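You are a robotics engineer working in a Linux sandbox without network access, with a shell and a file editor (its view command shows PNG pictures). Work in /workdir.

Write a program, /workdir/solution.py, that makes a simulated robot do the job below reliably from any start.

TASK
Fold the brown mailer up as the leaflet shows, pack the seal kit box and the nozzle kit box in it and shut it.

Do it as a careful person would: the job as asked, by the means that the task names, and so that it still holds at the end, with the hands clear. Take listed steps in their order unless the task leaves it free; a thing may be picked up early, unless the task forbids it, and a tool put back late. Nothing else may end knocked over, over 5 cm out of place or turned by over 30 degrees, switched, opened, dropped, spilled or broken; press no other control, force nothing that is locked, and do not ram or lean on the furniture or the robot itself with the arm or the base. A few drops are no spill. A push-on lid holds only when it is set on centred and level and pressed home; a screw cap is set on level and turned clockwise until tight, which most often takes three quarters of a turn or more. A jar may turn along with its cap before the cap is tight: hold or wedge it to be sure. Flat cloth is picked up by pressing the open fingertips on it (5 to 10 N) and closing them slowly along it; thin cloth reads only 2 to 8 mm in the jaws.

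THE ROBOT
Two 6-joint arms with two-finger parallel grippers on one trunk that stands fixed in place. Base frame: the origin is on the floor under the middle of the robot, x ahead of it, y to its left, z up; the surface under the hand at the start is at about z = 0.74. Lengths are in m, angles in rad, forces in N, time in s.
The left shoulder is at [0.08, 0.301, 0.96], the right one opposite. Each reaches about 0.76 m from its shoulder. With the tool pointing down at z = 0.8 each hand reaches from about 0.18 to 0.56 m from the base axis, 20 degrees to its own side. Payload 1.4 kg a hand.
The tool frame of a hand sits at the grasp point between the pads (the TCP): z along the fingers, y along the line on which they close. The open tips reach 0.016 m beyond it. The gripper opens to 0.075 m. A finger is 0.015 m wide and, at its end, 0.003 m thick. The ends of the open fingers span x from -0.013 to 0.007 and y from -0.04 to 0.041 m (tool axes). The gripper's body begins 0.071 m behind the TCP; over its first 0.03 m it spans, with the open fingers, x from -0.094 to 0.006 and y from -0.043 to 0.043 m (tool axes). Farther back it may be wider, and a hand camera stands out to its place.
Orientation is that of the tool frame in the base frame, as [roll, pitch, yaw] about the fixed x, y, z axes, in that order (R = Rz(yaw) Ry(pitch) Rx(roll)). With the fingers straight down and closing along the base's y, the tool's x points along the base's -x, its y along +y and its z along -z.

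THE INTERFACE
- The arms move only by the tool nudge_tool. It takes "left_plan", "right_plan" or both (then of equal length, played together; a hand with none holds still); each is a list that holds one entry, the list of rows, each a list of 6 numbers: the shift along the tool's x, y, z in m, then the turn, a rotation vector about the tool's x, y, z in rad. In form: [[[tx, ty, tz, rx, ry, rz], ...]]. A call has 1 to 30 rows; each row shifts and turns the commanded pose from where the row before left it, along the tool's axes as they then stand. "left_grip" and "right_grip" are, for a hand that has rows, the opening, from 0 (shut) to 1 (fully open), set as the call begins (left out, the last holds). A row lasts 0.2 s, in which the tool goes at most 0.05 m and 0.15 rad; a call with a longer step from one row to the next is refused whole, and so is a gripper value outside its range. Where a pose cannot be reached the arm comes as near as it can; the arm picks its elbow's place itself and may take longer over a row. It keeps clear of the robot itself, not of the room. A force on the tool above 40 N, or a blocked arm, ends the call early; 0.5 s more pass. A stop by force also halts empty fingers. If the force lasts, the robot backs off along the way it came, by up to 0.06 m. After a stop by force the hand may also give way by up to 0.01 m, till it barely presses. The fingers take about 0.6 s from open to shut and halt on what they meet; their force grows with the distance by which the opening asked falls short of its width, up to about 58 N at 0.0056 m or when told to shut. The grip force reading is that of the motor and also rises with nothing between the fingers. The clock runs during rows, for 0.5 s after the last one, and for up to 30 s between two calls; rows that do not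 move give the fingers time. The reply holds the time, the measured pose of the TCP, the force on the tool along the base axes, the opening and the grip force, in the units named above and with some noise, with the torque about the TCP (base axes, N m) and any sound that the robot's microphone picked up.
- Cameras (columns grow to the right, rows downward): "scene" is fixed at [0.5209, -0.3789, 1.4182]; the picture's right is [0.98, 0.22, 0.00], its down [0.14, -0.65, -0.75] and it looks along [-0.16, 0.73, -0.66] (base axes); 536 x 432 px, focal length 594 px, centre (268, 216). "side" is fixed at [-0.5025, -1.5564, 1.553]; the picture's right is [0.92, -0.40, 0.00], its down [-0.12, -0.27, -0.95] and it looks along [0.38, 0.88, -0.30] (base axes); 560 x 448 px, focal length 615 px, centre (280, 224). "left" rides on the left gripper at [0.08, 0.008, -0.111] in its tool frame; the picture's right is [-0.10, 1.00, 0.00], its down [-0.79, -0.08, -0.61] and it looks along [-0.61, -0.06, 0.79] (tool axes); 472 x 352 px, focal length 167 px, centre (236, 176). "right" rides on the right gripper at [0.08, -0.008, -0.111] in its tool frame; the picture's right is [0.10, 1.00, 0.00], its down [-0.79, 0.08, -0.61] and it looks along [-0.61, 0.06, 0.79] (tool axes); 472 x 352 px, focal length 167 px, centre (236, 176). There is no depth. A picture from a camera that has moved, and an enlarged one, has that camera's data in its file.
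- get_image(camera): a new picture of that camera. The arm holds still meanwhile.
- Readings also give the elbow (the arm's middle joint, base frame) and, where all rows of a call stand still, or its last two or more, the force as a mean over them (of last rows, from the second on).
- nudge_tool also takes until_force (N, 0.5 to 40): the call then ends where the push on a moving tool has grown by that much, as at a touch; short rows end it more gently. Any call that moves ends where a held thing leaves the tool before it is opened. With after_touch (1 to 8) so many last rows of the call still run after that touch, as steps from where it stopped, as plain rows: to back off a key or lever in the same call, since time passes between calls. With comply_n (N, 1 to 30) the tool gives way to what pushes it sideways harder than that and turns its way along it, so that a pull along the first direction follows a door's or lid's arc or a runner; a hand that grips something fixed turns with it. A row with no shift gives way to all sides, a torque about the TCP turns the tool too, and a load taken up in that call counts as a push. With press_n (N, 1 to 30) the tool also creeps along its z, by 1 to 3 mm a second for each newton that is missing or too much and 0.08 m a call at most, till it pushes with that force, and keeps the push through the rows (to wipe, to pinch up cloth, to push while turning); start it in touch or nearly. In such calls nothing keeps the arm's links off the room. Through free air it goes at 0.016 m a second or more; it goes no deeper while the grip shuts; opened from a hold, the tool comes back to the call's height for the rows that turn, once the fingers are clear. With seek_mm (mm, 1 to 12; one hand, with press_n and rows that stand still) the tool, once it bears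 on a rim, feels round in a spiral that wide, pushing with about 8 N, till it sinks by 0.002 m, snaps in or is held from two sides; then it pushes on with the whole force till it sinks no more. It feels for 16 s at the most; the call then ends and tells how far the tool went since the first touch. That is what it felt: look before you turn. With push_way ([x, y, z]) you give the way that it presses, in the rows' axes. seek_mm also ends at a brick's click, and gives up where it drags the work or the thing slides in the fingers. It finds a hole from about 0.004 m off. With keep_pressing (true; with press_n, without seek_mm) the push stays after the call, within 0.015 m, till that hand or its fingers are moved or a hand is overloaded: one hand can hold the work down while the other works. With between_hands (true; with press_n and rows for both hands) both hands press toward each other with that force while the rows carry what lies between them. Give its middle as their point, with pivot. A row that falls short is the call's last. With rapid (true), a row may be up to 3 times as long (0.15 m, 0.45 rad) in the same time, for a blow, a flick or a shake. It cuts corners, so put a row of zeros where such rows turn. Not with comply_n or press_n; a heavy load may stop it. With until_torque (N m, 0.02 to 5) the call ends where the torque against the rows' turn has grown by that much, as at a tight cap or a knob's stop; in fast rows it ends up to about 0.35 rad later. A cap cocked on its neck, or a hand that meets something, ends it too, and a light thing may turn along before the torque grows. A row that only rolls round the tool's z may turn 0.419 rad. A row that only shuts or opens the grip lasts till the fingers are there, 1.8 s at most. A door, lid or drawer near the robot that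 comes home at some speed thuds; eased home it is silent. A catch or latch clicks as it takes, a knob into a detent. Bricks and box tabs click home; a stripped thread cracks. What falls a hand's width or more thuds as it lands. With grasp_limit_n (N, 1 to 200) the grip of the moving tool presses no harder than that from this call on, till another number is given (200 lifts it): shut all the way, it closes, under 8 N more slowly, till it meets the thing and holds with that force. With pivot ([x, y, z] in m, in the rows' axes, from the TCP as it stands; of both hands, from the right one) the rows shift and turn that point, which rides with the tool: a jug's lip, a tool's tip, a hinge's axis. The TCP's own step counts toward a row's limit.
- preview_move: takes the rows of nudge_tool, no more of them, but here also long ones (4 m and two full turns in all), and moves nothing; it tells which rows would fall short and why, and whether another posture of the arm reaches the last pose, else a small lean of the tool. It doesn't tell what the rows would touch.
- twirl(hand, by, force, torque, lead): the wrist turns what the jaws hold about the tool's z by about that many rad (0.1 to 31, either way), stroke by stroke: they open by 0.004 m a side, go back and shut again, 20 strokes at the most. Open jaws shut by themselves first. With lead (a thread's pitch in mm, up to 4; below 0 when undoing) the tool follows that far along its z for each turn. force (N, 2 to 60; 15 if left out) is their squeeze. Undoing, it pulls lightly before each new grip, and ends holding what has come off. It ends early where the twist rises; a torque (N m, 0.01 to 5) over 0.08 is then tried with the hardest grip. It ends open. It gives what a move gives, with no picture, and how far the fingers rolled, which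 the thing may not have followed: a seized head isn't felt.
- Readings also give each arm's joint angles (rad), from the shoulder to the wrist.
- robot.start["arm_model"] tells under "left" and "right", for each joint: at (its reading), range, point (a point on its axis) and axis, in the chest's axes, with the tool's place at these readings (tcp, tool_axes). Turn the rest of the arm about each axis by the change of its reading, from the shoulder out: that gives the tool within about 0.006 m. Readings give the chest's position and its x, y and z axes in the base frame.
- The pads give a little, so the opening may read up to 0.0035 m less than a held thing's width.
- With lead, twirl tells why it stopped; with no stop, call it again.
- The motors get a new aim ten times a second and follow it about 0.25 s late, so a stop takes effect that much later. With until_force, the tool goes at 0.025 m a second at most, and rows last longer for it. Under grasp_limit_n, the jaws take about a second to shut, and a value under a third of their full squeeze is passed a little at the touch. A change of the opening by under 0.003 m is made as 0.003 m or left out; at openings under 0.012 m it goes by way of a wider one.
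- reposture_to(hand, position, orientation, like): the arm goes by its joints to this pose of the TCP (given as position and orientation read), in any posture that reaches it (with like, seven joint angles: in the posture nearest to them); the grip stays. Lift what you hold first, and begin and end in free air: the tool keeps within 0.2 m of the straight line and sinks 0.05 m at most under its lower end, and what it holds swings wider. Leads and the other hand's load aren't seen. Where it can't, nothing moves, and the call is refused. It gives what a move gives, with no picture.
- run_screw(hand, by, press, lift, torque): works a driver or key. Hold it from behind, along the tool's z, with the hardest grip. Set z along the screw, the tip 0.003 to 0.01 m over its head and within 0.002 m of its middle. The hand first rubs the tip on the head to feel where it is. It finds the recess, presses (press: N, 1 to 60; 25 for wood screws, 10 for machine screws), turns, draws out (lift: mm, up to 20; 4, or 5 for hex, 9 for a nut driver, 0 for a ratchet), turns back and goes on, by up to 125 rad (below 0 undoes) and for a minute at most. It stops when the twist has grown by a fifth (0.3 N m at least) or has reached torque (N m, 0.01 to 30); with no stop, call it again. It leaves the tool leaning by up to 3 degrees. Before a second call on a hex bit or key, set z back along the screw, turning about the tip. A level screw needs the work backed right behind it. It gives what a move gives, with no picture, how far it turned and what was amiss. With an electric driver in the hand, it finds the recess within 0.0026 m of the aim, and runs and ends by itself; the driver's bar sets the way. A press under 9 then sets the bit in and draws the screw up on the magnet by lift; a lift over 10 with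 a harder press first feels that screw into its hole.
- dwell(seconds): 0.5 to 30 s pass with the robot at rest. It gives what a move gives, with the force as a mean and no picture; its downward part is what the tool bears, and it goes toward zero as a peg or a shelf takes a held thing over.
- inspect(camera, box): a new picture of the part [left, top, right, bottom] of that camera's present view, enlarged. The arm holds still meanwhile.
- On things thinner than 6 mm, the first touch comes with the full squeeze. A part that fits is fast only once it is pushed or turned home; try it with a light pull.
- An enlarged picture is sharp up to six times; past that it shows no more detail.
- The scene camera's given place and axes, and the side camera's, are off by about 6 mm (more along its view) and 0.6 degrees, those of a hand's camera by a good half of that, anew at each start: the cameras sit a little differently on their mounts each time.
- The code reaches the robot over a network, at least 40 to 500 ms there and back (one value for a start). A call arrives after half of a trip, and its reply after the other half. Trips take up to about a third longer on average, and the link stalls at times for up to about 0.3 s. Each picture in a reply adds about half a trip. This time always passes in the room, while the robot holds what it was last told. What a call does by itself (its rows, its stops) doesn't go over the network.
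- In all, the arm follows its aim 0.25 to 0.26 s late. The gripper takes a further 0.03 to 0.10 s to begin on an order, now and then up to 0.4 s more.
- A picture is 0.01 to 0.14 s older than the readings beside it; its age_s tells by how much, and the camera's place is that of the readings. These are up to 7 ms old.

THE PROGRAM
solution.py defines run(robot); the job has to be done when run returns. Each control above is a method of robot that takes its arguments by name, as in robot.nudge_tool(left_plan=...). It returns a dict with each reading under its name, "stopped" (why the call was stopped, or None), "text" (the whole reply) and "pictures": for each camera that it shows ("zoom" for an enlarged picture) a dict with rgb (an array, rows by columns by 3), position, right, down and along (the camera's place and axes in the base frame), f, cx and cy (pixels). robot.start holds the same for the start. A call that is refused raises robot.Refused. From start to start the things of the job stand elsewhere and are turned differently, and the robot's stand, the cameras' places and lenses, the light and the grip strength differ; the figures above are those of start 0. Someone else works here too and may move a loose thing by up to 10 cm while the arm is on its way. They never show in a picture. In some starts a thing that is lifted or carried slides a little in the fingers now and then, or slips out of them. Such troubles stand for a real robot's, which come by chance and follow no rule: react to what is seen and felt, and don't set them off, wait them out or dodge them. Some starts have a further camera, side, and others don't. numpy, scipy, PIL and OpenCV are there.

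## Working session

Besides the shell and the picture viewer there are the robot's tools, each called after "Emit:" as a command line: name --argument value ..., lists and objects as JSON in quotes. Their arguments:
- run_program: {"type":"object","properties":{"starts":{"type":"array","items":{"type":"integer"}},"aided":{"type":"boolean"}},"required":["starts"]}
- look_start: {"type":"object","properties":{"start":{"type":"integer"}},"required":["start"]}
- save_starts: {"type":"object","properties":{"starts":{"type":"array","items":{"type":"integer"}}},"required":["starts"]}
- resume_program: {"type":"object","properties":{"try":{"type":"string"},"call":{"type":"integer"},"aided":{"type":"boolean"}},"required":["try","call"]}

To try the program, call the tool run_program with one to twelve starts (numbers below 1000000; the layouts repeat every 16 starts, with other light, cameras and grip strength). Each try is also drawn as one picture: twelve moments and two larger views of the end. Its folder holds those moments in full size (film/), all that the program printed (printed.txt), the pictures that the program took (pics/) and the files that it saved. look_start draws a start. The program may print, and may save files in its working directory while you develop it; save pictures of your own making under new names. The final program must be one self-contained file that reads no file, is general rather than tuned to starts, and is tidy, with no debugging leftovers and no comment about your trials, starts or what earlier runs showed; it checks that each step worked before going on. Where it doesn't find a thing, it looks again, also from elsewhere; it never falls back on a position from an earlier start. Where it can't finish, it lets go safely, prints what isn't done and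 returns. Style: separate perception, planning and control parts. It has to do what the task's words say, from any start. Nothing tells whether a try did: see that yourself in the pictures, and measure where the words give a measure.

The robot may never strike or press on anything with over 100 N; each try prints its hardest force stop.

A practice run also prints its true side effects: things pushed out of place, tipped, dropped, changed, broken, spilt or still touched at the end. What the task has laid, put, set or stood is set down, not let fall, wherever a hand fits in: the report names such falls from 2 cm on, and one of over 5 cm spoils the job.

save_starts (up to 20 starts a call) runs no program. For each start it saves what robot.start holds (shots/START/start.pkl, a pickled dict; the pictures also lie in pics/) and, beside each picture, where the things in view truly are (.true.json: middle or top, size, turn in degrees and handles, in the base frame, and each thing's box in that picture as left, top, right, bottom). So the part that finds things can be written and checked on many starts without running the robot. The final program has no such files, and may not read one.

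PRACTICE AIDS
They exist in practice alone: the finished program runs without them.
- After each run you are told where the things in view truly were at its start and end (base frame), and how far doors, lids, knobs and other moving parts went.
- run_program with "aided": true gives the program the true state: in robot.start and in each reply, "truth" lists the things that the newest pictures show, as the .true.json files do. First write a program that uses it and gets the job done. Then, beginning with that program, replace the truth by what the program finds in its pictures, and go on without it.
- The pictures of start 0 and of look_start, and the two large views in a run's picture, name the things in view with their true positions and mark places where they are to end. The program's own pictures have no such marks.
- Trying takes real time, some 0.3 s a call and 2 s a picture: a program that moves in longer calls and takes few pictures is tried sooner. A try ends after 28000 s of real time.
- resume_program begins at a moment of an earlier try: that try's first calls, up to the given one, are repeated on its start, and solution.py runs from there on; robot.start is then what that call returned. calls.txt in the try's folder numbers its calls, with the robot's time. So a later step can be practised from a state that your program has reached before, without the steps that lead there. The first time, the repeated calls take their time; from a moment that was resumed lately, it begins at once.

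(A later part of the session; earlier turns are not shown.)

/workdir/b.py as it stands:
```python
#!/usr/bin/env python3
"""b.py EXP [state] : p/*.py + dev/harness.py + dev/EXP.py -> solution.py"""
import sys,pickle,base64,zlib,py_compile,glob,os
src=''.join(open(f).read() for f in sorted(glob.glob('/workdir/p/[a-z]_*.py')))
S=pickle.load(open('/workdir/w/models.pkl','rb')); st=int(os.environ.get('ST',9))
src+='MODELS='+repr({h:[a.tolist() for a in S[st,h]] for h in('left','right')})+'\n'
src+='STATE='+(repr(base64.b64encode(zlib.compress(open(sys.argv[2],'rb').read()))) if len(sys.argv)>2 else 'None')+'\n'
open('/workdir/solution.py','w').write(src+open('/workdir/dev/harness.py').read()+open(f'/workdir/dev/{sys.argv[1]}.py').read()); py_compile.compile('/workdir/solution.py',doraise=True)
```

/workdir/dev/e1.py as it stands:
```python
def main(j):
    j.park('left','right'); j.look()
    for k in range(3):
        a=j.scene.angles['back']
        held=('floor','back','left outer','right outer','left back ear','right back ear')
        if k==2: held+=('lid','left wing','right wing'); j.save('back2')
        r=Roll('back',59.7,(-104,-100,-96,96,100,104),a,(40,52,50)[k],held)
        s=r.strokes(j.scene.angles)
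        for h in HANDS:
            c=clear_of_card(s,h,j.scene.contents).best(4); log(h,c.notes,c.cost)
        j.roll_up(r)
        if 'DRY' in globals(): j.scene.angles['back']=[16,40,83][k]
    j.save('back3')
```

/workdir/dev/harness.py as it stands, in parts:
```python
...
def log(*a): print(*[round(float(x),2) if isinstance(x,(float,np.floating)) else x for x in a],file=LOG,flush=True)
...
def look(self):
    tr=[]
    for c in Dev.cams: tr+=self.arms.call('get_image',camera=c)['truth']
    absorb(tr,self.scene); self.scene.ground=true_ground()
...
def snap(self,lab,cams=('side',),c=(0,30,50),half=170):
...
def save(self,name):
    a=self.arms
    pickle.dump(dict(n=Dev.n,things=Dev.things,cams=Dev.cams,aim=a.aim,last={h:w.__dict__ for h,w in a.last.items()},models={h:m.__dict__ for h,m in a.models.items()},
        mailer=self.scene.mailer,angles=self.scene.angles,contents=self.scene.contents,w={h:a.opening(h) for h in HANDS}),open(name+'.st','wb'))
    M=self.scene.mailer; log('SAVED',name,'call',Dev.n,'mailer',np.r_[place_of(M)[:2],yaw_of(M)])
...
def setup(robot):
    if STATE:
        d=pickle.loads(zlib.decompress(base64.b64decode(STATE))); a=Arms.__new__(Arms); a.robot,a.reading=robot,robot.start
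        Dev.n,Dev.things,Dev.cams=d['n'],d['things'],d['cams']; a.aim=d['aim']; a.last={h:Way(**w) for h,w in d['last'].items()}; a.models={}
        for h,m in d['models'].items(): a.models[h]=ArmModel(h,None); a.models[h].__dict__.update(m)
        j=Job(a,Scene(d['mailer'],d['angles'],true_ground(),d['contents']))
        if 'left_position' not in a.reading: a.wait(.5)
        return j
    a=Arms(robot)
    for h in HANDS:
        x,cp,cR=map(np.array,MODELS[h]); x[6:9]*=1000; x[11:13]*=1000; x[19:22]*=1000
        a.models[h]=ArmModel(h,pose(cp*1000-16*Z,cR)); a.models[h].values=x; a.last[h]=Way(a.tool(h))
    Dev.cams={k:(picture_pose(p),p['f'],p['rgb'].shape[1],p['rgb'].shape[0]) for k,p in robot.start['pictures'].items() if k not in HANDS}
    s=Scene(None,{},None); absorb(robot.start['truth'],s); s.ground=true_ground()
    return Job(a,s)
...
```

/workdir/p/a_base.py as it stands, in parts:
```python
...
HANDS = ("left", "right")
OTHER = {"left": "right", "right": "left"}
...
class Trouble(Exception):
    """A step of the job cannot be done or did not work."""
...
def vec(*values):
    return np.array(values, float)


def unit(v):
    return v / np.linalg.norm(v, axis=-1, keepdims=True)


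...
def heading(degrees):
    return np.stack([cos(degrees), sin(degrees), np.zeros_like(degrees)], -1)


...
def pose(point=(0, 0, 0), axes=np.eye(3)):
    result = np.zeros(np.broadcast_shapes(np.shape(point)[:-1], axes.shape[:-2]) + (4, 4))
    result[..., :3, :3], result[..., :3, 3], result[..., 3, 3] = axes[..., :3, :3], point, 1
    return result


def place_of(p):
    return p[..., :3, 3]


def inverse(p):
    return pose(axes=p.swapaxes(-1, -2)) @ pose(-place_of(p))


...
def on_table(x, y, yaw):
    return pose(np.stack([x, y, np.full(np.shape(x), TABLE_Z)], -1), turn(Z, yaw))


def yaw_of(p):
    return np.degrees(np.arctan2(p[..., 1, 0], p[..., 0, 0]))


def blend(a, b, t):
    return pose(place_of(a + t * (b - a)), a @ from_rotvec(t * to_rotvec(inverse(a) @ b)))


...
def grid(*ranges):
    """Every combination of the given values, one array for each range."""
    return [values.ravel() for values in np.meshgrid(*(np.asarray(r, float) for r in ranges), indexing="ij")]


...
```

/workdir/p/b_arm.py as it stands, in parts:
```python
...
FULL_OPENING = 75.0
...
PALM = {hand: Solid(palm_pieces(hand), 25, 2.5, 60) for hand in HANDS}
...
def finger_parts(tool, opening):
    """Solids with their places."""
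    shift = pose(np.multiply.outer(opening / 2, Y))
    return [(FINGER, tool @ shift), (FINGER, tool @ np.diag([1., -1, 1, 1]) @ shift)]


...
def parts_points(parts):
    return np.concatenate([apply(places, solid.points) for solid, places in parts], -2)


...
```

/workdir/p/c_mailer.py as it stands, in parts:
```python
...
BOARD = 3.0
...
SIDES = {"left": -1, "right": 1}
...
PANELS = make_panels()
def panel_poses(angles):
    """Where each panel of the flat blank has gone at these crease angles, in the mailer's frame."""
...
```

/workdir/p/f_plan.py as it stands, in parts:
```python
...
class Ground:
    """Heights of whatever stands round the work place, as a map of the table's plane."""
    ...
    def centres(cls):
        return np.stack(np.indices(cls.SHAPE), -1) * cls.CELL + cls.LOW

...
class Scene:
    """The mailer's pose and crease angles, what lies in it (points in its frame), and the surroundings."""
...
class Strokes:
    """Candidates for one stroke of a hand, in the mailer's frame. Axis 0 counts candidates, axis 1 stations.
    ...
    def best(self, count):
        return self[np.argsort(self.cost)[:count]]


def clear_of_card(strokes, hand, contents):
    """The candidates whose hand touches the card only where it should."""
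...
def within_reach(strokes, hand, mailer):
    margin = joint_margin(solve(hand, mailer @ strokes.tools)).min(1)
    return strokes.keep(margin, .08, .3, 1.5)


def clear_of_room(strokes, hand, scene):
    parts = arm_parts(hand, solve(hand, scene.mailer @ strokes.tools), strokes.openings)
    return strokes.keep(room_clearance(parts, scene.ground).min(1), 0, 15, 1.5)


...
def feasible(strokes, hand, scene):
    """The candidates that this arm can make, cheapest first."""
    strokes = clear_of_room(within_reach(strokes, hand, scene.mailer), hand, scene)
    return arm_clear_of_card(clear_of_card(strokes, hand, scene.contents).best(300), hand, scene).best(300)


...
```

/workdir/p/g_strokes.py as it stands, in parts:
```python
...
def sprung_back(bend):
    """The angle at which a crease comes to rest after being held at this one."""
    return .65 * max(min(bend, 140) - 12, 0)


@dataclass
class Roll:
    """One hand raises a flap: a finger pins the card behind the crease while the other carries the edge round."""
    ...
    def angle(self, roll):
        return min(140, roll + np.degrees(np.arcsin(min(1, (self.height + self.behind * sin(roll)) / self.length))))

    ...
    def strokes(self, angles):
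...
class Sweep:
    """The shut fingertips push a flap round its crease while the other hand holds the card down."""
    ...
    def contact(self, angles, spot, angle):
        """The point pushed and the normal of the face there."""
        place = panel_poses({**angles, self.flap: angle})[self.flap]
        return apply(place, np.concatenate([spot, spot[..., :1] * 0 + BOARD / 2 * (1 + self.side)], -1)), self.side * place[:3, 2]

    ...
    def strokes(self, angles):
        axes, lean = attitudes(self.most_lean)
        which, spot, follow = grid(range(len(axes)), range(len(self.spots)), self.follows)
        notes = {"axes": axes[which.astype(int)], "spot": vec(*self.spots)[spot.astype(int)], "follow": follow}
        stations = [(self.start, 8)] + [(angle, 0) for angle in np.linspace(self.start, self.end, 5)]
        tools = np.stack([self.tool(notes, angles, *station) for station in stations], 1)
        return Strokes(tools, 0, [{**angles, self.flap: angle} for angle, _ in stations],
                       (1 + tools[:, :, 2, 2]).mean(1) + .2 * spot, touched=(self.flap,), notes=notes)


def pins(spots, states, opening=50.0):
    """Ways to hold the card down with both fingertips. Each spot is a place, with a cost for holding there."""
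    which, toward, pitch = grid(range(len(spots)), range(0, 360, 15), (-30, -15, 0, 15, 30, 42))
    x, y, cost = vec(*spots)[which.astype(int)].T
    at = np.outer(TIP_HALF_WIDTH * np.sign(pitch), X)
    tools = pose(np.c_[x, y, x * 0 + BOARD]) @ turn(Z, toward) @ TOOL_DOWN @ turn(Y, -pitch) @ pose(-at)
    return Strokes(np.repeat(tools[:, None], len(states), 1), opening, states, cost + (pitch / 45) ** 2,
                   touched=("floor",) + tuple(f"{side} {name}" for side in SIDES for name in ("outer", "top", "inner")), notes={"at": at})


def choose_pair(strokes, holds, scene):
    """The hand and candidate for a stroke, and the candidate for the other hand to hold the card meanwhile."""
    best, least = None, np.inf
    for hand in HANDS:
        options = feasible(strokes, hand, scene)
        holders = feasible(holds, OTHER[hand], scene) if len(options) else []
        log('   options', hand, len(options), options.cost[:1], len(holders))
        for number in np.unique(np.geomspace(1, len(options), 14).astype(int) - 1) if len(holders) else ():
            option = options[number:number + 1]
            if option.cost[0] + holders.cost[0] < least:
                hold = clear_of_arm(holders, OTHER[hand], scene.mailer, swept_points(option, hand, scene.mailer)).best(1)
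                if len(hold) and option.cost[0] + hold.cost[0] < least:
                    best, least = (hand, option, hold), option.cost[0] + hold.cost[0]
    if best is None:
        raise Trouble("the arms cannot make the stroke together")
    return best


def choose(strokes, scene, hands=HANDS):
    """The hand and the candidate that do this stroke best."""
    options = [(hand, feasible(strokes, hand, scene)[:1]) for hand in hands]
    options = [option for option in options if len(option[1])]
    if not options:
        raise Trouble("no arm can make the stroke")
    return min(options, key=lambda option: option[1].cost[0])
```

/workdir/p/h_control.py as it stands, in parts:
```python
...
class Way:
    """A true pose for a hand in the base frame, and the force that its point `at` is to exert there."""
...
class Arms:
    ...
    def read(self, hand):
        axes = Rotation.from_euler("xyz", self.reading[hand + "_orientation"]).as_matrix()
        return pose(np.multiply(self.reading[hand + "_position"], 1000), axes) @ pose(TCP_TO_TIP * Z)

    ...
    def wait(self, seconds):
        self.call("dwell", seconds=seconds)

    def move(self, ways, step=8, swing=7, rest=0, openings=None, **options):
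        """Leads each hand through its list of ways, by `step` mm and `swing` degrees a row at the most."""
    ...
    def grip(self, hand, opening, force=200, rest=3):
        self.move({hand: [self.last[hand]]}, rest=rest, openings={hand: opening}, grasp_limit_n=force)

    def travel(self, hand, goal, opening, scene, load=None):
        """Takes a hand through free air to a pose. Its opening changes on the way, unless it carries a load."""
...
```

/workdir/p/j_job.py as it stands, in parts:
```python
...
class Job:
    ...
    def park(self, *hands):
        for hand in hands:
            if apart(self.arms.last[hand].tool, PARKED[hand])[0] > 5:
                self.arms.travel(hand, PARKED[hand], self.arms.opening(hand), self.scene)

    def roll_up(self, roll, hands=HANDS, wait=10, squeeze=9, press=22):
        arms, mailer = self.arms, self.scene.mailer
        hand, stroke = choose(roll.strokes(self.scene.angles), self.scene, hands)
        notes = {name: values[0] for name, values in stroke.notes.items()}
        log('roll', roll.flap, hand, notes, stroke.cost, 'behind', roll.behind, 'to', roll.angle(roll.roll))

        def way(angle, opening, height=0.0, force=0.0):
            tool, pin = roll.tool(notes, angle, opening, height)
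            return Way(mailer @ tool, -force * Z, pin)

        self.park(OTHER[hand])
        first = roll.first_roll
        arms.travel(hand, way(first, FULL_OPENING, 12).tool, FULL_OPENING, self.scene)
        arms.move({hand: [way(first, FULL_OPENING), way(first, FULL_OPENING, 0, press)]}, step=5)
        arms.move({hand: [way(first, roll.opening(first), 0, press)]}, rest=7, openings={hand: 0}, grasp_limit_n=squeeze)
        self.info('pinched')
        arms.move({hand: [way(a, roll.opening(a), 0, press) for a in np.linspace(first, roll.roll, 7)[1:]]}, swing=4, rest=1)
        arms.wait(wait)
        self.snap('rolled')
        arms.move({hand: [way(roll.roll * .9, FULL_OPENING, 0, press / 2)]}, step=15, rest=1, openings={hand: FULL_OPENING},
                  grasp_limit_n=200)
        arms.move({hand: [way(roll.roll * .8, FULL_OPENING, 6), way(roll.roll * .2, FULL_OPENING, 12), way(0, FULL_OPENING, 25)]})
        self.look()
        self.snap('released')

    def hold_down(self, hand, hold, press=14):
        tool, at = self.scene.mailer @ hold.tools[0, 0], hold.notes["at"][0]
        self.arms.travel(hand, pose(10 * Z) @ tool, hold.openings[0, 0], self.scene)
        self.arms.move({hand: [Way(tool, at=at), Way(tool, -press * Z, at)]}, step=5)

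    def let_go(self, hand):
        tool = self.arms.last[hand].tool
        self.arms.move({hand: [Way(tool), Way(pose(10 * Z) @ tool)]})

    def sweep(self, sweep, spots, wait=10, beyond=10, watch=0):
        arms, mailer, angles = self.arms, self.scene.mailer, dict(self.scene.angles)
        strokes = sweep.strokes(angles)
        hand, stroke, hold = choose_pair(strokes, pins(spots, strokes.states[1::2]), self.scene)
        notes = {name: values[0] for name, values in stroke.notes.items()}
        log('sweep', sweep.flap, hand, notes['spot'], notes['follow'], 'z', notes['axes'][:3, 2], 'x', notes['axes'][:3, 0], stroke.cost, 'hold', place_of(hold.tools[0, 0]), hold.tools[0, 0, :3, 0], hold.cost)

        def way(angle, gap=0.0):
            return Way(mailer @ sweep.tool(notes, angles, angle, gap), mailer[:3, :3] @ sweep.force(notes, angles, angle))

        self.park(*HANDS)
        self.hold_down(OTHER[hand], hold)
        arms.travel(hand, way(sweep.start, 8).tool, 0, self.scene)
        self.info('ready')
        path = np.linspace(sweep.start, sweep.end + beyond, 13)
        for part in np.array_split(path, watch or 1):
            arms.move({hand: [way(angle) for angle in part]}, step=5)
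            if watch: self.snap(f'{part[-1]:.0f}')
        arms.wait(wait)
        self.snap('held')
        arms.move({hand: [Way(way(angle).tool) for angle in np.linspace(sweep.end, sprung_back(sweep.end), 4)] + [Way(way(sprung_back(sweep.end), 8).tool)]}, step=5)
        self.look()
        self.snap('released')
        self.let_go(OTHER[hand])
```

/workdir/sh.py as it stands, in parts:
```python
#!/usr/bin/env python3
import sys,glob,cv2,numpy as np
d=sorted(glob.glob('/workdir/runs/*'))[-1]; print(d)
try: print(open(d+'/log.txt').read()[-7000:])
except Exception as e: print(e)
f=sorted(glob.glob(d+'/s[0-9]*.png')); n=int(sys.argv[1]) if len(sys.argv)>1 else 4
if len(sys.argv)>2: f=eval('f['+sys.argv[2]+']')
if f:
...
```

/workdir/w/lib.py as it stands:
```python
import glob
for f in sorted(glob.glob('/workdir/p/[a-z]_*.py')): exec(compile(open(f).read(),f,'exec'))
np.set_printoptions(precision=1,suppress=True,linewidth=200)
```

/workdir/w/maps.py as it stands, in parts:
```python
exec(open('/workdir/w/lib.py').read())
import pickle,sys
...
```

View /workdir/w/a.png

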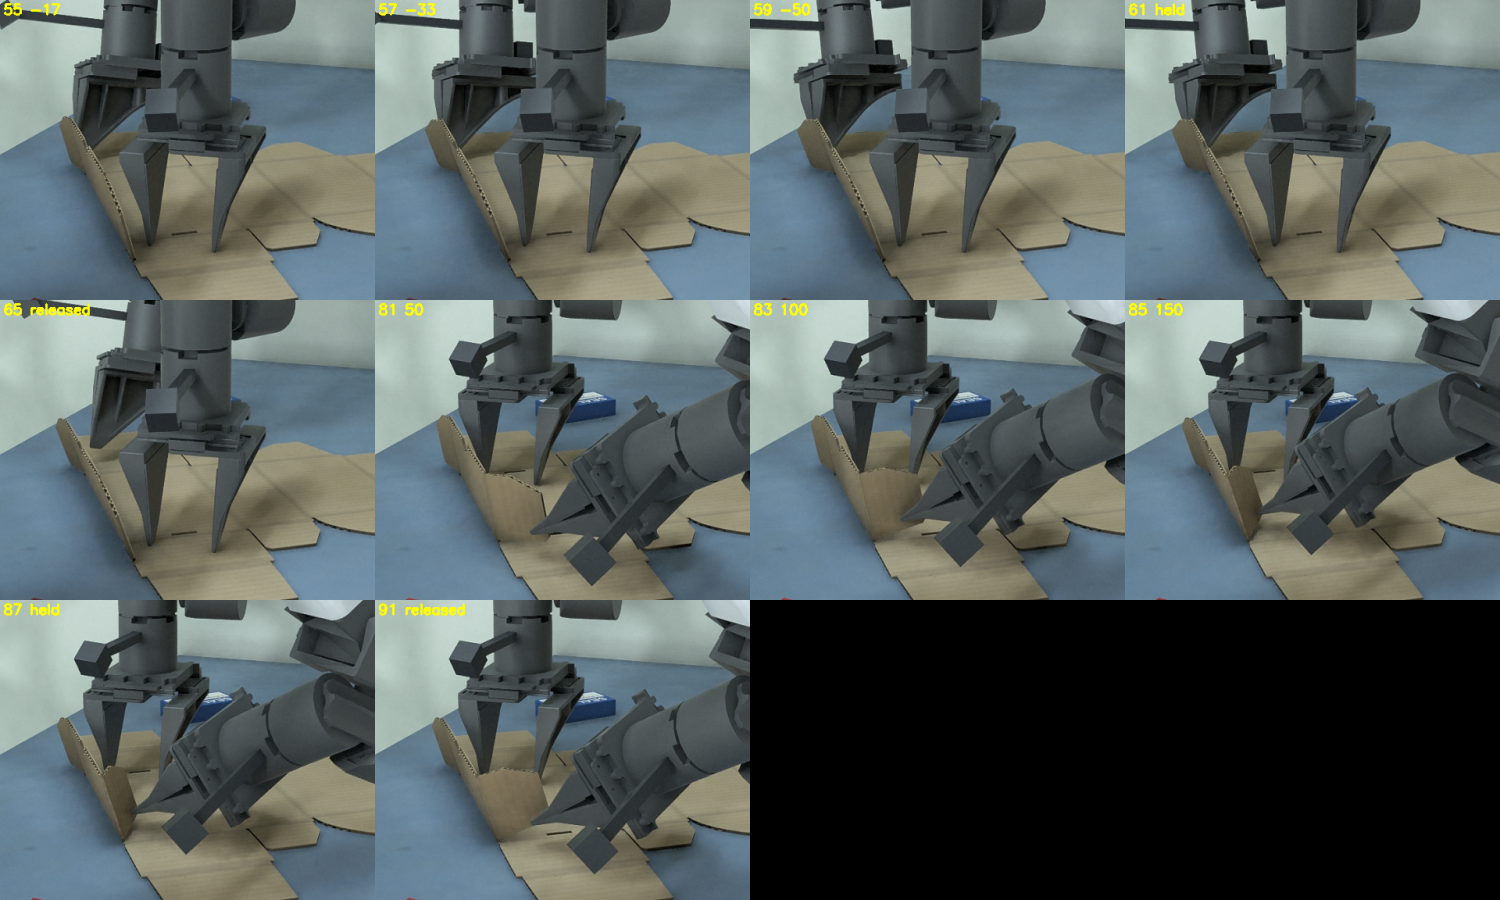

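```bash
cd /workdir
cat > /tmp/t.py <<'EOF'
exec(open('/workdir/w/lib.py').read())
E=np.zeros((0,3))
for th in (15,25,35,45,55):
    sw=Sweep('back',((78,108),(78,95),(92,105),(100,105),(50,108)),th,th+30,(0,.5,1),most_lean=80)
    s=replace(sw.strokes({}),touched=('back','right back ear')); s.cost[:]=0
    P=parts_points([(PALM['right'],s.tools)])[...,2].min((1,2)); F=parts_points(finger_parts(s.tools,0.))[...,2].min((1,2))
    s=s[(P>5)&(F>1)]; c=clear_of_card(s,'right',E).best(5)
    print(th,len(s),len(c))
    for i in range(len(c)): print('   ',c.cost[i].round(2),c.notes['spot'][i],c.notes['follow'][i],'z',c.notes['axes'][i,:3,2]*100,'x',c.notes['axes'][i,:3,0]*100)
EOF
time python3 /tmp/t.py
```

```text
15 10110 5
    0.0 [ 92. 105.] 1.0 z [-27.7  20.1 -94. ] x [ 93.5  28.1 -21.5]
    0.0 [100. 105.] 0.5 z [ 10.6  32.5 -94. ] x [95.6 22.8 18.6]
    0.0 [ 92. 105.] 1.0 z [ 10.6  32.5 -94. ] x [95.6 22.8 18.6]
    0.0 [100. 105.] 1.0 z [ 10.6  32.5 -94. ] x [95.6 22.8 18.6]
    0.0 [ 92. 105.] 1.0 z [-11.1  48.7 -86.6] x [96.7 25.4  1.9]
25 23206 5
    0.0 [ 92. 105.] 1.0 z [-11.1  48.7 -86.6] x [96.7 25.4  1.9]
    0.0 [ 92. 105.] 1.0 z [ 32.1  55.7 -76.6] x [-94.2  10.1 -32.1]
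    0.0 [100. 105.] 0.5 z [ 32.1  55.7 -76.6] x [-88.3 -11.6 -45.5]
    0.0 [ 92. 105.] 1.0 z [ 11.2  63.3 -76.6] x [-94.9 -16.1 -27.2]
    0.0 [ 92. 105.] 0.5 z [ 11.2  63.3 -76.6] x [-94.9 -16.1 -27.2]
35 26143 5
    0.0 [100. 105.] 1.0 z [-45.   21.7 -86.6] x [-66.7 -72.6  16.5]
    0.0 [ 92. 105.] 0.5 z [ -5.7  76.4 -64.3] x [97.1 19.3 14.2]
    0.0 [100. 105.] 1.0 z [-45.   21.7 -86.6] x [-79.8 -53.3  28.2]
    0.0 [78. 95.] 1.0 z [-60.4  22.  -76.6] x [ 72.5  55.1 -41.3]
    0.0 [ 92. 105.] 0.5 z [-28.   71.3 -64.3] x [-75.9 -57.4 -30.6]
45 29087 5
    0.0 [ 92. 105.] 0.5 z [-28.   71.3 -64.3] x [88.5 45.  11.4]
    0.0 [78. 95.] 1.0 z [-49.2  41.3 -76.6] x [ 80.5  55.1 -22. ]
    0.0 [78. 95.] 1.0 z [-11.2  63.3 -76.6] x [-88.  -42.1 -22. ]
    0.0 [78. 95.] 0.5 z [-32.1  55.7 -76.6] x [86.6 50.  -0. ]
    0.0 [ 92. 105.] 1.0 z [-32.1  55.7 -76.6] x [86.6 50.  -0. ]
55 32101 5
    0.0 [100. 105.] 0.5 z [ 42.7 -88.7 -17.4] x [-84.4 -32.3 -42.7]
    0.0 [100. 105.] 1.0 z [ 42.7 -88.7 -17.4] x [-84.4 -32.3 -42.7]
    0.0 [ 92. 105.] 0.5 z [-88.7 -42.7 -17.4] x [ 44.4 -89.3  -7.4]
    0.0 [ 92. 105.] 0.0 z [-88.7 -42.7 -17.4] x [ 44.4 -89.3  -7.4]
    0.0 [ 92. 105.] 1.0 z [-88.7 -42.7 -17.4] x [ 44.4 -89.3  -7.4]
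real	0m23.614s
user	0m15.967s
sys	0m4.967s
```

```bash
cd /workdir && python3 - <<'EOF'
s=open('/workdir/p/g_strokes.py').read()
s=s.replace('''        return Strokes(tools, 0, [{**angles, self.flap: angle} for angle, _ in stations],
                       (1 + tools[:, :, 2, 2]).mean(1) + .2 * spot, touched=(self.flap,), notes=notes)
''','''        normals = np.array([self.contact(angles, notes["spot"], angle)[1] for angle, _ in stations])
        strokes = Strokes(tools, 0, [{**angles, self.flap: angle} for angle, _ in stations],
                          (1 + tools[:, :, 2, 2]).mean(1) + .2 * spot, touched=(self.flap,), notes=notes)
        return strokes[tips_first(tools, normals).all(1)]
''').replace('''@dataclass
class Sweep:''','''def tips_first(tools, normals):
    """Whether the fingers stand off from a face with this normal, so that only their tips can touch it."""
    edges = unit(vec((0, .17, -1), (0, -.17, -1), (-.8, .17, -1), (-.8, -.17, -1)))
    return (np.einsum("...ij,...i->...j", tools[..., :3, :3], normals) @ edges.T).min(-1) > 0


@dataclass
class Sweep:''')
open('/workdir/p/g_strokes.py','w').write(s)
EOF
sed -i 's/(15,25,35,45,55)/(25,35,40,45,55)/' /tmp/t.py; time python3 /tmp/t.py
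```

```text
25 0 0
35 90 0
40 318 0
45 855 5
    0.51 [100. 105.] 0.5 z [-70.3 -62.3 -34.2] x [ 67.7 -73.3  -5.7]
    0.51 [100. 105.] 1.0 z [-70.3 -62.3 -34.2] x [ 67.7 -73.3  -5.7]
    0.51 [100. 105.] 0.0 z [-70.3 -62.3 -34.2] x [ 67.7 -73.3  -5.7]
    1.04 [100. 105.] 0.0 z [-70.3 -62.3 -34.2] x [ 71.  -63.8 -29.8]
    1.04 [100. 105.] 1.0 z [-70.3 -62.3 -34.2] x [ 71.  -63.8 -29.8]
55 2697 5
    0.0 [100. 105.] 1.0 z [ 21.9 -96.  -17.4] x [-95.9 -17.9 -21.9]
    0.0 [ 92. 105.] 0.0 z [ -0.  -98.5 -17.4] x [-96.6   4.5 -25.5]
    0.0 [100. 105.] 0.0 z [ 21.9 -96.  -17.4] x [-95.9 -17.9 -21.9]
    0.0 [100. 105.] 0.5 z [ 21.9 -96.  -17.4] x [-95.9 -17.9 -21.9]
    0.0 [ 92. 105.] 0.5 z [ -0.  -98.5 -17.4] x [-96.6   4.5 -25.5]
real	0m3.050s
user	0m2.517s
sys	0m0.427s
```

```bash
cd /workdir && python3 - <<'EOF'
s=open('/workdir/p/g_strokes.py').read()
s=s.replace('''def pins(spots''','''@dataclass
class Swing:
    """One hand takes a wing by its faces and swings the back wall over, while the table bears the floor."""
    side: str
    angles: dict
    end: float = 145
    LID_STOP = -22          # the lid's crease bends back no farther

    def state(self, angle, tilt):
        wing, start = self.side + " wing", self.angles["back"]
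        along = np.clip((angle - start) / 35, 0, 1)
        return {**self.angles, "back": angle, "lid": self.angles["lid"] * (1 - along) + self.LID_STOP * along,
                wing: self.angles[wing] + tilt * (1 - along)}

    def tool(self, notes, state):
        s = SIDES[self.side]
        inward = -heading(notes["slant"]) * (s, 1, 1)
        normal = np.multiply.outer(notes["flip"], Z)
        grasp = pose(np.stack([s * notes["x"], notes["y"], notes["y"] * 0 + BOARD / 2], -1),
                     np.stack([np.cross(normal, inward), normal, inward], -1))
        return panel_poses(state)[self.side + " wing"] @ grasp

    def strokes(self, tilt):
        notes = dict(zip(("x", "y", "slant", "flip"), grid((88, 100), (150, 160, 170, 180), np.arange(-10, 61, 10), (1, -1))))
        notes["tilt"] = np.full(len(notes["x"]), float(tilt))
        start = self.angles["back"]
        states = [self.state(start, 0)] + [self.state(angle, tilt) for angle in np.linspace(start, self.end, 6)]
        tools = np.stack([self.tool(notes, self.state(start, tilt)) @ pose(-45 * Z)] + [self.tool(notes, state) for state in states[1:]], 1)
        middle = inverse(self.tool(notes, {})) @ (SIDES[self.side] * 115, 170, 0, 1)
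        return Strokes(tools, [26, 26] + [BOARD] * 5, states, (notes["x"] - 88) / 40 + (tilt / 18) ** 2 + ((middle[:, 0] + 10) / 25) ** 2,
                       held=(self.side + " wing",), notes=notes)


def pins(spots''')
s=s.replace('''def choose(strokes, scene, hands=HANDS):
    """The hand and the candidate that do this stroke best."""
    options = [(hand, feasible(strokes, hand, scene)[:1]) for hand in hands]
    options = [option for option in options if len(option[1])]
    if not options:
        raise Trouble("no arm can make the stroke")
    return min(options, key=lambda option: option[1].cost[0])
''','''def choose(kinds, scene):
    """Of several kinds of stroke, each with its candidates: the kind, the hand and the candidate that do best."""
    options = [(kind, hand, feasible(strokes, hand, scene)[:1]) for kind, strokes in kinds for hand in HANDS]
    options = [option for option in options if len(option[2])]
    if not options:
        raise Trouble("no arm can make the stroke")
    return min(options, key=lambda option: option[2].cost[0])
''')
open('/workdir/p/g_strokes.py','w').write(s)
s=open('/workdir/p/j_job.py').read()
s=s.replace("hand, stroke = choose(roll.strokes(self.scene.angles), self.scene, hands)","_, hand, stroke = choose([(roll, roll.strokes(self.scene.angles))], self.scene)").replace("roll, hands=HANDS, wait","roll, wait")
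s=s.rstrip()+'''

    def swing_back(self, watch=0):
        arms, mailer = self.arms, self.scene.mailer
        swings = [Swing(side, dict(self.scene.angles)) for side in SIDES]
        swing, hand, stroke = choose([(swing, swing.strokes(tilt)) for swing in swings for tilt in (0, 8, 16, 22)], self.scene)
        notes = {name: values[0] for name, values in stroke.notes.items()}
        log('swing', swing.side, hand, notes, stroke.cost)

        def way(angle, press=0.0):
            return Way(mailer @ swing.tool(notes, swing.state(angle, notes["tilt"])), -press * Z)

        start = swing.angles["back"]
        self.park(OTHER[hand])
        arms.travel(hand, mailer @ stroke.tools[0, 0], stroke.openings[0, 0], self.scene)
        arms.move({hand: [way(start)]}, step=6)
        self.snap('ready')
        arms.grip(hand, 0, 30, rest=5)
        self.snap('gripped')
        path = np.linspace(start, swing.end, 13)[1:]
        for part in np.array_split(path, watch or 1):
            arms.move({hand: [way(angle, 3 * min(1, (angle - start) / 60)) for angle in part]}, step=8, swing=5)
            if watch: self.snap(f'{part[-1]:.0f}')
        arms.wait(10)
        rested = {**swing.state(85, 0), "lid": -8}
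        arms.move({hand: [way(angle, 2) for angle in np.linspace(swing.end, 100, 5)] + [Way(mailer @ swing.tool(notes, rested))]}, step=8, swing=5)
        self.snap('back')
        arms.grip(hand, 30)
        arms.move({hand: [Way(arms.last[hand].tool @ pose(-60 * Z))]})
        self.look()
        self.snap('released')


'''
open('/workdir/p/j_job.py','w').write(s)
EOF
cat > /tmp/t.py <<'EOF'
exec(open('/workdir/w/lib.py').read())
C=Ground.centres(); u=C@unit(vec(1,-1)); G=Ground(np.clip((u-615)*3.5,0,270),u>0)
for M in ((389,-88,-99),(400,-70,-115),(420,-60,-130),(440,-30,-150),(400,0,-90)):
  for th in (14,20,35):
    an={n:0 for n in PANELS}|{'back':th,'front':81}; sc=Scene(on_table(*M),an,G)
    try:
        sw,h,st=choose([(w,w.strokes(t)) for w in (Swing(s,an) for s in SIDES) for t in (0,8,16,22)],sc); print(M,th,sw.side,h,{k:int(v[0]) for k,v in st.notes.items()},st.cost)
    except Trouble: print(M,th,'-')
EOF
time python3 /tmp/t.py
```

```text
(389, -88, -99) 14 -
(389, -88, -99) 20 -
(389, -88, -99) 35 left left {'x': 100, 'y': 160, 'slant': 10, 'flip': -1, 'tilt': 22} [3.7]
(400, -70, -115) 14 -
(400, -70, -115) 20 -
(400, -70, -115) 35 -
(420, -60, -130) 14 -
(420, -60, -130) 20 -
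(420, -60, -130) 35 right right {'x': 88, 'y': 150, 'slant': 30, 'flip': 1, 'tilt': 22} [2.6]
(440, -30, -150) 14 right right {'x': 88, 'y': 150, 'slant': 30, 'flip': 1, 'tilt': 16} [1.]
(440, -30, -150) 20 right right {'x': 88, 'y': 150, 'slant': 30, 'flip': 1, 'tilt': 8} [0.4]
(440, -30, -150) 35 right right {'x': 88, 'y': 150, 'slant': 30, 'flip': 1, 'tilt': 0} [0.2]
(400, 0, -90) 14 -
(400, 0, -90) 20 -
(400, 0, -90) 35 left left {'x': 100, 'y': 170, 'slant': 10, 'flip': -1, 'tilt': 16} [2.1]
real	0m3.527s
user	0m2.759s
sys	0m0.097s
```

```bash
cd /workdir && python3 - <<'EOF'
s=open('/workdir/p/g_strokes.py').read()
s=s.replace('''def choose_pair(''','''def choose_slide(goal, scene):
    """The hand and the hold on the floor with which the mailer is slid toward `goal`, and how far that gets."""
    holds = pins([(x, y, abs(x) / 100) for x in (-45, 0, 45) for y in (-15, 15)], [scene.angles], 66.0)
    clear = {hand: clear_of_card(holds, hand, scene.contents) for hand in HANDS}
    for part in (1, .7, .5, .3):
        slides = np.array([inverse(scene.mailer) @ blend(scene.mailer, goal, t) for t in np.linspace(0, part, 6)])
        options = []
        for hand, hold in clear.items():
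            moved = replace(hold, tools=slides @ hold.tools, openings=hold.openings[0, 0])
            options.append((hand, clear_of_room(within_reach(moved, hand, scene.mailer), hand, scene).best(1)))
        options = [option for option in options if len(option[1])]
        if options:
            return *min(options, key=lambda option: option[1].cost[0]), blend(scene.mailer, goal, part)
    raise Trouble("no arm can slide the mailer there")


def choose_pair(''')
open('/workdir/p/g_strokes.py','w').write(s)
s=open('/workdir/p/j_job.py').read()
s=s.rstrip()+'''

    def slide(self, goal, press=8):
        arms, start = self.arms, self.scene.mailer
        hand, hold, goal = choose_slide(goal, self.scene)
        log('slide', hand, place_of(hold.tools[0, 0]), hold.tools[0, 0, :3, 0], hold.cost)
        self.park(OTHER[hand])
        self.hold_down(hand, hold, press)
        grip, at = inverse(start) @ arms.tool(hand), hold.notes["at"][0]
        pull = -press * Z
        arms.move({hand: [Way(blend(start, goal, t) @ hold.tools[0, 0], pull, at) for t in np.linspace(0, 1, 7)[1:]]}, step=8, swing=3)
        for _ in range(3):
            miss = place_of(goal @ grip - arms.tool(hand)) * (1, 1, 0)
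            log('   miss', miss)
            if np.linalg.norm(miss) > 3:
                pull = pull + miss * .25
                arms.move({hand: [Way(goal @ hold.tools[0, 0], pull, at)]}, rest=2)
        self.scene.mailer = arms.tool(hand) @ inverse(grip)
        self.scene.mailer = on_table(*place_of(self.scene.mailer)[:2], yaw_of(self.scene.mailer))
        arms.move({hand: [Way(self.scene.mailer @ hold.tools[0, 0], -press * Z, at)]})
        self.let_go(hand)
        self.snap('slid')
        self.look()
        log('   at', place_of(self.scene.mailer), yaw_of(self.scene.mailer))


'''
open('/workdir/p/j_job.py','w').write(s)
EOF
cat > /tmp/t.py <<'EOF'
exec(open('/workdir/w/lib.py').read())
G=Ground(np.zeros(Ground.SHAPE),None); E=np.zeros((0,3))
flat={n:0 for n in PANELS}
def fmap(kinds,title):
    print(title,'(rows x; columns y=100..-100 in each yaw block)')
    C={h:[clear_of_card(s[parts_points([(PALM[h],s.tools)])[...,2].min((1,2))>4],h,E).best(400) for s in kinds] for h in HANDS}
    Y_=range(-60,-181,-15)
    print('    '+' '.join(f'{y:^7}' for y in Y_))
    for x in (480,440,400,360,320):
        row=''
        for yaw in Y_:
            for y in (200,150,100,50,0,-50,-100):
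                sc=Scene(on_table(x,y,yaw),flat,G); b=(9,'')
                for h in HANDS:
                    for s in C[h]:
                        s=within_reach(s,h,sc.mailer).best(40)
                        if len(s): s=clear_of_room(s,h,sc)
                        if len(s): b=min(b,(s.cost.min(),h))
                row+='.' if b[0]>4 else b[1][0].upper() if b[0]<1.5 else b[1][0]
            row+=' '
        print(x,row)
if __name__=='__main__':
  for th in (16,35): fmap([Swing(s,flat|{'back':th,'front':81}).strokes(t) for s in SIDES for t in (0,8,16,22)],f'swing {th}')
  fmap([Roll('front',63.1,(-60,-40,40,60),35,50,('floor','front')).strokes(flat|{'back':16})],'front3')
  fmap([Roll('back',59.7,(-104,-100,100,104),0,45,('floor','back','left outer','right outer','left back ear','right back ear')).strokes(flat)],'back1')
EOF
cp /tmp/t.py w/fmap.py; time python3 /tmp/t.py
```

```text
swing 16 (rows x; columns y=100..-100 in each yaw block)
      -60     -75     -90    -105    -120    -135    -150    -165    -180  
480 ...llLL ......l ....... .rr.... RRRRrr. RRRRRRR RRRRRRR RRRRRRR lll.rrr 
440 ...lLLL ......l ....... rrr.... RRRRRr. RRRRRRr RRRRRRR r..rrrr ....... 
400 ....LLL ..l..lL ....... RRRr..r RRRRR.. RRRRRRr .rrrr.. ...rrrr ....... 
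360 ....lLL .....lL r...l.. RRRr... RRRRr.. rrr.... .rrrr.. ....... ....... 
320 ....... ....... rrr.r.l ....... ....... ....... ....... ....... ....... 
swing 35 (rows x; columns y=100..-100 in each yaw block)
      -60     -75     -90    -105    -120    -135    -150    -165    -180  
480 lLLLLLL ..lllLL ....... RRRRrrr RRRRRRR RRRRRRR RRRRRRR RRRRRRR LllLLRR 
440 LLLLLLL ..lLLLL .rrr.ll RRRRRRr RRRRRRR RRRRRRR RRRRRRR rRrrrrr l....rr 
400 ll.LLLL ..LLLLL RRRrrlL RRRRRRR RRRRRR. RRRRRRr .rrrrrr ...rrrr ....... 
360 ...lLLL .ll.lLL RRRRLLL RRRRr.r RRRRRr. rrrrrr. .rrrrrr ....... ....... 
320 ....... rrr..ll RRRRRLL rrrr..l ....... ....... ....... ....... ....... 
front3 (rows x; columns y=100..-100 in each yaw block)
      -60     -75     -90    -105    -120    -135    -150    -165    -180  
480 LLLLLLL ..lllll ....... .rrrrrr rRRRRRR RRRRRRR LRRRRRR LLLRRRR LLLLRRR 
440 LLLLLLL llLLLLL ....... rRRRRRR RRRRRRR RRRRRRR LRRRRRR LLRRRRR LLLRRRR 
400 LLLLLLL LLLLLLL .rrrrll RRRRRRR RRRRRRR RRRRRRR LRRRRRR LLRRRRR LLLRRRR 
360 LLLLLLL LLLLLLL LLRRLLL RRRRRRR RRRRRRR LRRRRRR LLRRRRR LLLRRRR LLLRRRR 
320 LLLLLLL LLLLLLL LLLLLRR LLRRRRR LRRRRRR LLRRRRR LLRRRRR LLLRRRR LLLRRRR 
back1 (rows x; columns y=100..-100 in each yaw block)
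      -60     -75     -90    -105    -120    -135    -150    -165    -180  
480 LLLLlll LLLllll LLLLlRR lrrrrrR LrrrrRR LLrRRRR LLLrRRR LLLlrRR LLLLllr 
440 LLLLLLR LLLLLRR LLLLRRR LLLLRRR LLLRRRR LLLRRRR LLLLRRR LLLLLRR LLLLLrR 
400 LLLLLLR LLLLRRR LLLLLRR LLLLLRR LLLRRRR LLLRRRR LLLLRRR LLLLLRR LLLLLrR 
360 LLLLRRR LLLRRRR LLLLLRR LLLLLLR LLLLLRR LLLLRRR LLLLLRR LLLLrRR LLLLlRR 
320 LLLRRRR LLLLRRR LLLLLLR LLLLLLR LLLLLLR LLLLLRR LLLLLRR LLLLLRR LLLLLRR 
real	0m10.225s
user	0m9.871s
sys	0m0.108s
```

```bash
cd /workdir && python3 - <<'EOF'
s=open('/workdir/p/j_job.py').read()
s=s.replace("way(0, FULL_OPENING, 25)]})\n","way(0, FULL_OPENING, 25)]})\n        self.scene.angles[roll.flap] = sprung_back(roll.angle(roll.roll) - 8 if roll.start < 33 else 140)\n")
s=s.replace("""8).tool)]}, step=5)
        self.look()""","""8).tool)]}, step=5)
        self.scene.angles[sweep.flap] = sprung_back(sweep.end)
        self.look()""")
s=s.replace("pose(-60 * Z))]})\n","pose(-60 * Z))]})\n        self.scene.angles.update(back=82, lid=-8)\n")
open('/workdir/p/j_job.py','w').write(s)
EOF
cat > dev/e1.py <<'EOF'
BH=('floor','back','left outer','right outer','left back ear','right back ear')
def main(j):
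    j.park('left','right'); j.look(); A=j.scene.angles
    j.slide(on_table(430,-70,-138)); j.save('slid')
    j.roll_up(Roll('back',59.7,(-104,-100,100,104),0,48,BH))
    for k in range(4):
        if A['front']>75: break
        j.roll_up(Roll('front',63.1,(-60,-40,40,60),A['front'],(42,55,52,52)[k],('floor','front')))
    j.save('front')
    j.swing_back(watch=4); j.save('back')
EOF
./b.py e1 && ./dry.py
```

```text
slide right [  0. -15.   3.] [ 0.5  0.9 -0. ] [0.]
   miss [-4.3  7.3  0. ]
   miss [ 1.  -3.6  0. ]
   miss [0.5 2.3 0. ]
   at [429.7 -72.  740. ] -137.72
SAVED slid call 17 mailer [ 429.7  -72.  -137.7]
roll back right {'spot': 104.0, 'flip': 1.0, 'pitch': -5.0} [0.9] behind 10.8 to 58.48
roll front right {'spot': 60.0, 'flip': -1.0, 'pitch': 0.0} [0.] behind 7.4 to 49.08
roll front right {'spot': 40.0, 'flip': -1.0, 'pitch': 5.0} [0.] behind 10.8 to 82.66
roll front right {'spot': 40.0, 'flip': -1.0, 'pitch': 5.0} [0.] behind 22.68 to 121.35
SAVED front call 71 mailer [ 429.7  -72.  -137.7]
ABORT 
  File "/workdir/solution.py", line 802, in strokes
    states = [self.state(start, 0)] + [self.state(angle, tilt) for angle in np.linspace(start, self.end, 6)]
  File "/workdir/solution.py", line 787, in state
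    return {**self.angles, "back": angle, "lid": self.angles["lid"] * (1 - along) + self.LID_STOP * along,
KeyError: 'lid'

took 3.42
```

```bash
cd /workdir && sed -i 's/s=Scene(None,{},None); absorb/s=Scene(None,dict.fromkeys(PANELS,0.),None); absorb/' dev/harness.py && ./b.py e1 && ./dry.py | tail -4
```

```text
SAVED front call 71 mailer [ 429.7  -72.  -137.7]
ABORT no arm can make the stroke
took 3.5
```

Emit:
run_program --starts '[9]' --aided true

```text
start 9: the program ran to its end; ended at 144 s after 74 calls; force stops 0; side effects: none; picture: runs/027_start9/film.png
truly, at the start (base frame, m): brown mailer middle [0.389, -0.088, 0.741], turned -99.0 degrees; seal kit box middle [0.572, 0.161, 0.75], turned -174.0 degrees; brown mailer inside top [0.393, -0.089, 0.743], turned -99.0 degrees; nozzle kit box middle [0.255, -0.316, 0.75], turned -52.0 degrees; brown mailer right wall top middle [0.365, -0.241, 0.741], turned to -0.0 degrees (shut 90.0, open 0.0); brown mailer right inner wall middle [0.36, -0.275, 0.741], turned to -0.0 degrees (shut 90.0, open 0.0); brown mailer right front ear middle [0.292, -0.182, 0.741], turned to -0.0 degrees (shut 90.0, open 0.0); brown mailer right outer wall middle [0.371, -0.207, 0.741], turned to -0.0 degrees (shut 90.0, open 0.0); brown mailer right back ear middle [0.453, -0.207, 0.741], turned to 0.0 degrees (shut 90.0, open 0.0); brown mailer front wall middle [0.308, -0.075, 0.741], turned to 0.0 degrees (shut 90.0, open 0.0); inlet valve middle [0.182, -0.37, 0.753], turned -135.0 degrees; inlet valve middle [0.224, -0.412, 0.753], turned -110.0 degrees; brown mailer back wall middle [0.471, -0.101, 0.741], turned to -0.0 degrees (shut 90.0, open 0.0); inlet valve middle [0.267, -0.455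, 0.753], turned -85.0 degrees; brown mailer right lid wing middle [0.536, -0.213, 0.741], turned to 0.0 degrees (shut 90.0, open 0.0); brown mailer left front ear middle [0.325, 0.031, 0.741], turned to -0.0 degrees (shut 90.0, open 0.0)
truly, at the end (base frame, m): brown mailer middle [0.429, -0.084, 0.751], turned -109.0 degrees; seal kit box middle [0.572, 0.161, 0.75], turned -174.0 degrees; brown mailer inside top [0.433, -0.086, 0.752], turned -109.0 degrees; nozzle kit box middle [0.255, -0.316, 0.75], turned -52.0 degrees; brown mailer front wall middle [0.383, -0.069, 0.791], turned to 83.5 degrees (shut 90.0, open 0.0); brown mailer right front ear middle [0.349, -0.171, 0.79], turned to 0.4 degrees (shut 90.0, open 0.0); brown mailer right outer wall middle [0.391, -0.198, 0.751], turned to 0.0 degrees (shut 90.0, open 0.0); brown mailer right wall top middle [0.379, -0.231, 0.751], turned to 0.2 degrees (shut 90.0, open 0.0); brown mailer left front ear middle [0.417, 0.033, 0.79], turned to 0.5 degrees (shut 90.0, open 0.0); brown mailer right inner wall middle [0.369, -0.263, 0.751], turned to -0.0 degrees (shut 90.0, open 0.0); brown mailer back wall middle [0.507, -0.111, 0.742], turned to 10.8 degrees (shut 90.0, open 0.0); brown mailer right back ear middle [0.471, -0.212, 0.743], turned to 1.5 degrees (shut 90.0, open 0.0); brown mailer left outer wall middle [0.467, 0.029, 0.751], turned to 0.0 degrees (shut 90.0, open 0.0); brown mailer left wall top middle [0.478, 0.063, 0.751], turned to -0.0 degrees (shut 90.0, open 0.0); brown mailer left back ear middle [0.54, -0.008, 0.742], turned to 0.0 degrees (shut 90.0, open 0.0); brown mailer lid middle [0.584, -0.136, 0.742], turned to -0.8 degrees (shut 90.0, open 0.0)
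truly, parts that move: brown mailer right wall top turns from 90 (shut) to 0 (open) degrees: -0 at the start, -0 to 0.2 on the way, 0.2 at the end; brown mailer right inner wall turns from 90 (shut) to 0 (open) degrees: -0 at the start, -0 to -0 on the way, -0 at the end; brown mailer right front ear turns from 90 (shut) to 0 (open) degrees: -0 at the start, -12.4 to 1.3 on the way, 0.4 at the end; brown mailer right outer wall turns from 90 (shut) to 0 (open) degrees: -0 at the start, -0 to 0.4 on the way, 0 at the end; brown mailer right back ear turns from 90 (shut) to 0 (open) degrees: 0 at the start, 0 to 1.5 on the way, 1.5 at the end; brown mailer front wall turns from 90 (shut) to 0 (open) degrees: 0 at the start, 0 to 140.9 on the way, 83.5 at the end; brown mailer back wall turns from 90 (shut) to 0 (open) degrees: -0 at the start, -0 to 10.8 on the way, 10.8 at the end; brown mailer right lid wing turns from 90 (shut) to 0 (open) degrees: 0 at the start, 0 to 0.1 on the way, 0.1 at the end
```

```bash
cd /workdir && ./sh.py 4 '-12:' | grep -v "options\|pinched"
```

```text
/workdir/runs/027_start9
slide right [ -0. -15.   3.] [ 0.5  0.9 -0. ] [0.]
   miss [26.2  3.  -0. ]
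   miss [-18.3  -5.8  -0. ]
   miss [-16.6  -6.   -0. ]
[15] slid R [  2.4 -14.5   8. ] err[ 2.4  0.5 -5. ] F[ 3.8 -0.2 -0.7] w66.0
       dM=[15.3  3.4 34.5] tilt=0 
   at [422.5 -85.7 740. ] -103.2
SAVED slid call 18 mailer [ 422.5  -85.7 -103.2]
roll back right {'spot': 104.0, 'flip': 1.0, 'pitch': -5.0} [0.9] behind 10.8 to 58.48
[27] rolled R [106.8  49.    1.8] err[ -3.2 -13.4 -26.1] F[-0.   2.3  9.4] w0.0
       dM=[-0.5 -2.5 -0.1] tilt=1 rbe=1 back=9 rfe=1 lid=-1
[32] released R [104.1  92.4  30.5] err[-0.1  0.1  2. ] F[-0.3  0.2 -0.1] w74.8
       dM=[ 0.1 -0.   0. ] tilt=9 rbe=1 back=10 lid=-1 rfe=1
roll front right {'spot': 60.0, 'flip': -1.0, 'pitch': 10.0} [0.2] behind 7.4 to 49.28
[40] rolled R [ 55.1 -54.3   2. ] err[  1.   14.4 -24.5] F[ 1.   0.8 16.4] w0.0
       dM=[-1.2 -0.9 -0.4] tilt=0 rfe=1 front=15 rbe=1 back=10 lid=-1
[45] released R [ 55.6 -81.9  26.8] err[ 0.5 -0.7 -2.3] F[-2.4  3.7 -1.9] w75.0
       dM=[ 0.  0. -0.] tilt=9 rfe=1 front=14 rbe=1 back=10
roll front right {'spot': 40.0, 'flip': -1.0, 'pitch': 30.0} [1.] behind 9.41 to 76.87
[53] rolled R [ 39.1 -62.6  26.8] err[ 4.3 -4.6 -4.1] F[ 1.5 -3.5 21.1] w57.1
       dM=[-0.1  0.9  0.1] tilt=0 front=72 rfe=1 back=10 rbe=1
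[58] released R [ 36.5 -83.   30.1] err[ 1.  -0.6 -0.9] F[-1.1  3.3 -1.7] w75.0
       dM=[ 0. -0. -0.] tilt=9 front=40 rfe=1 back=10 rbe=1
roll front right {'spot': 40.0, 'flip': -1.0, 'pitch': 30.0} [1.] behind 22.3 to 119.52
[66] rolled R [ 39.1 -43.2   4.6] err[  4.3  -4.8 -15.1] F[-0.4 -4.1 16.4] w2.9
       dM=[ 0.1 -1.5 -0.1] tilt=0 front=141 rfe=-12 back=10 rbe=2 lfe=-12
[71] released R [ 38.2 -76.9  29.6] err[ 0.4 -1.2 -1.4] F[-2.5  3.6 -1.1] w75.0
       dM=[-0. -0. -0.] tilt=10 front=84 back=11 rbe=2
SAVED front call 72 mailer [ 429.1  -84.4 -108.5]
ABORT no arm can make the stroke
[72] abort R [ 38.2 -76.9  29.6] err[ 0.4 -1.2 -1.4] F[-2.5  3.6 -1.1] w75.0
       dM=[ 0.  0. -0.] tilt=10 front=84 back=11 rbe=2
took 116.8
```

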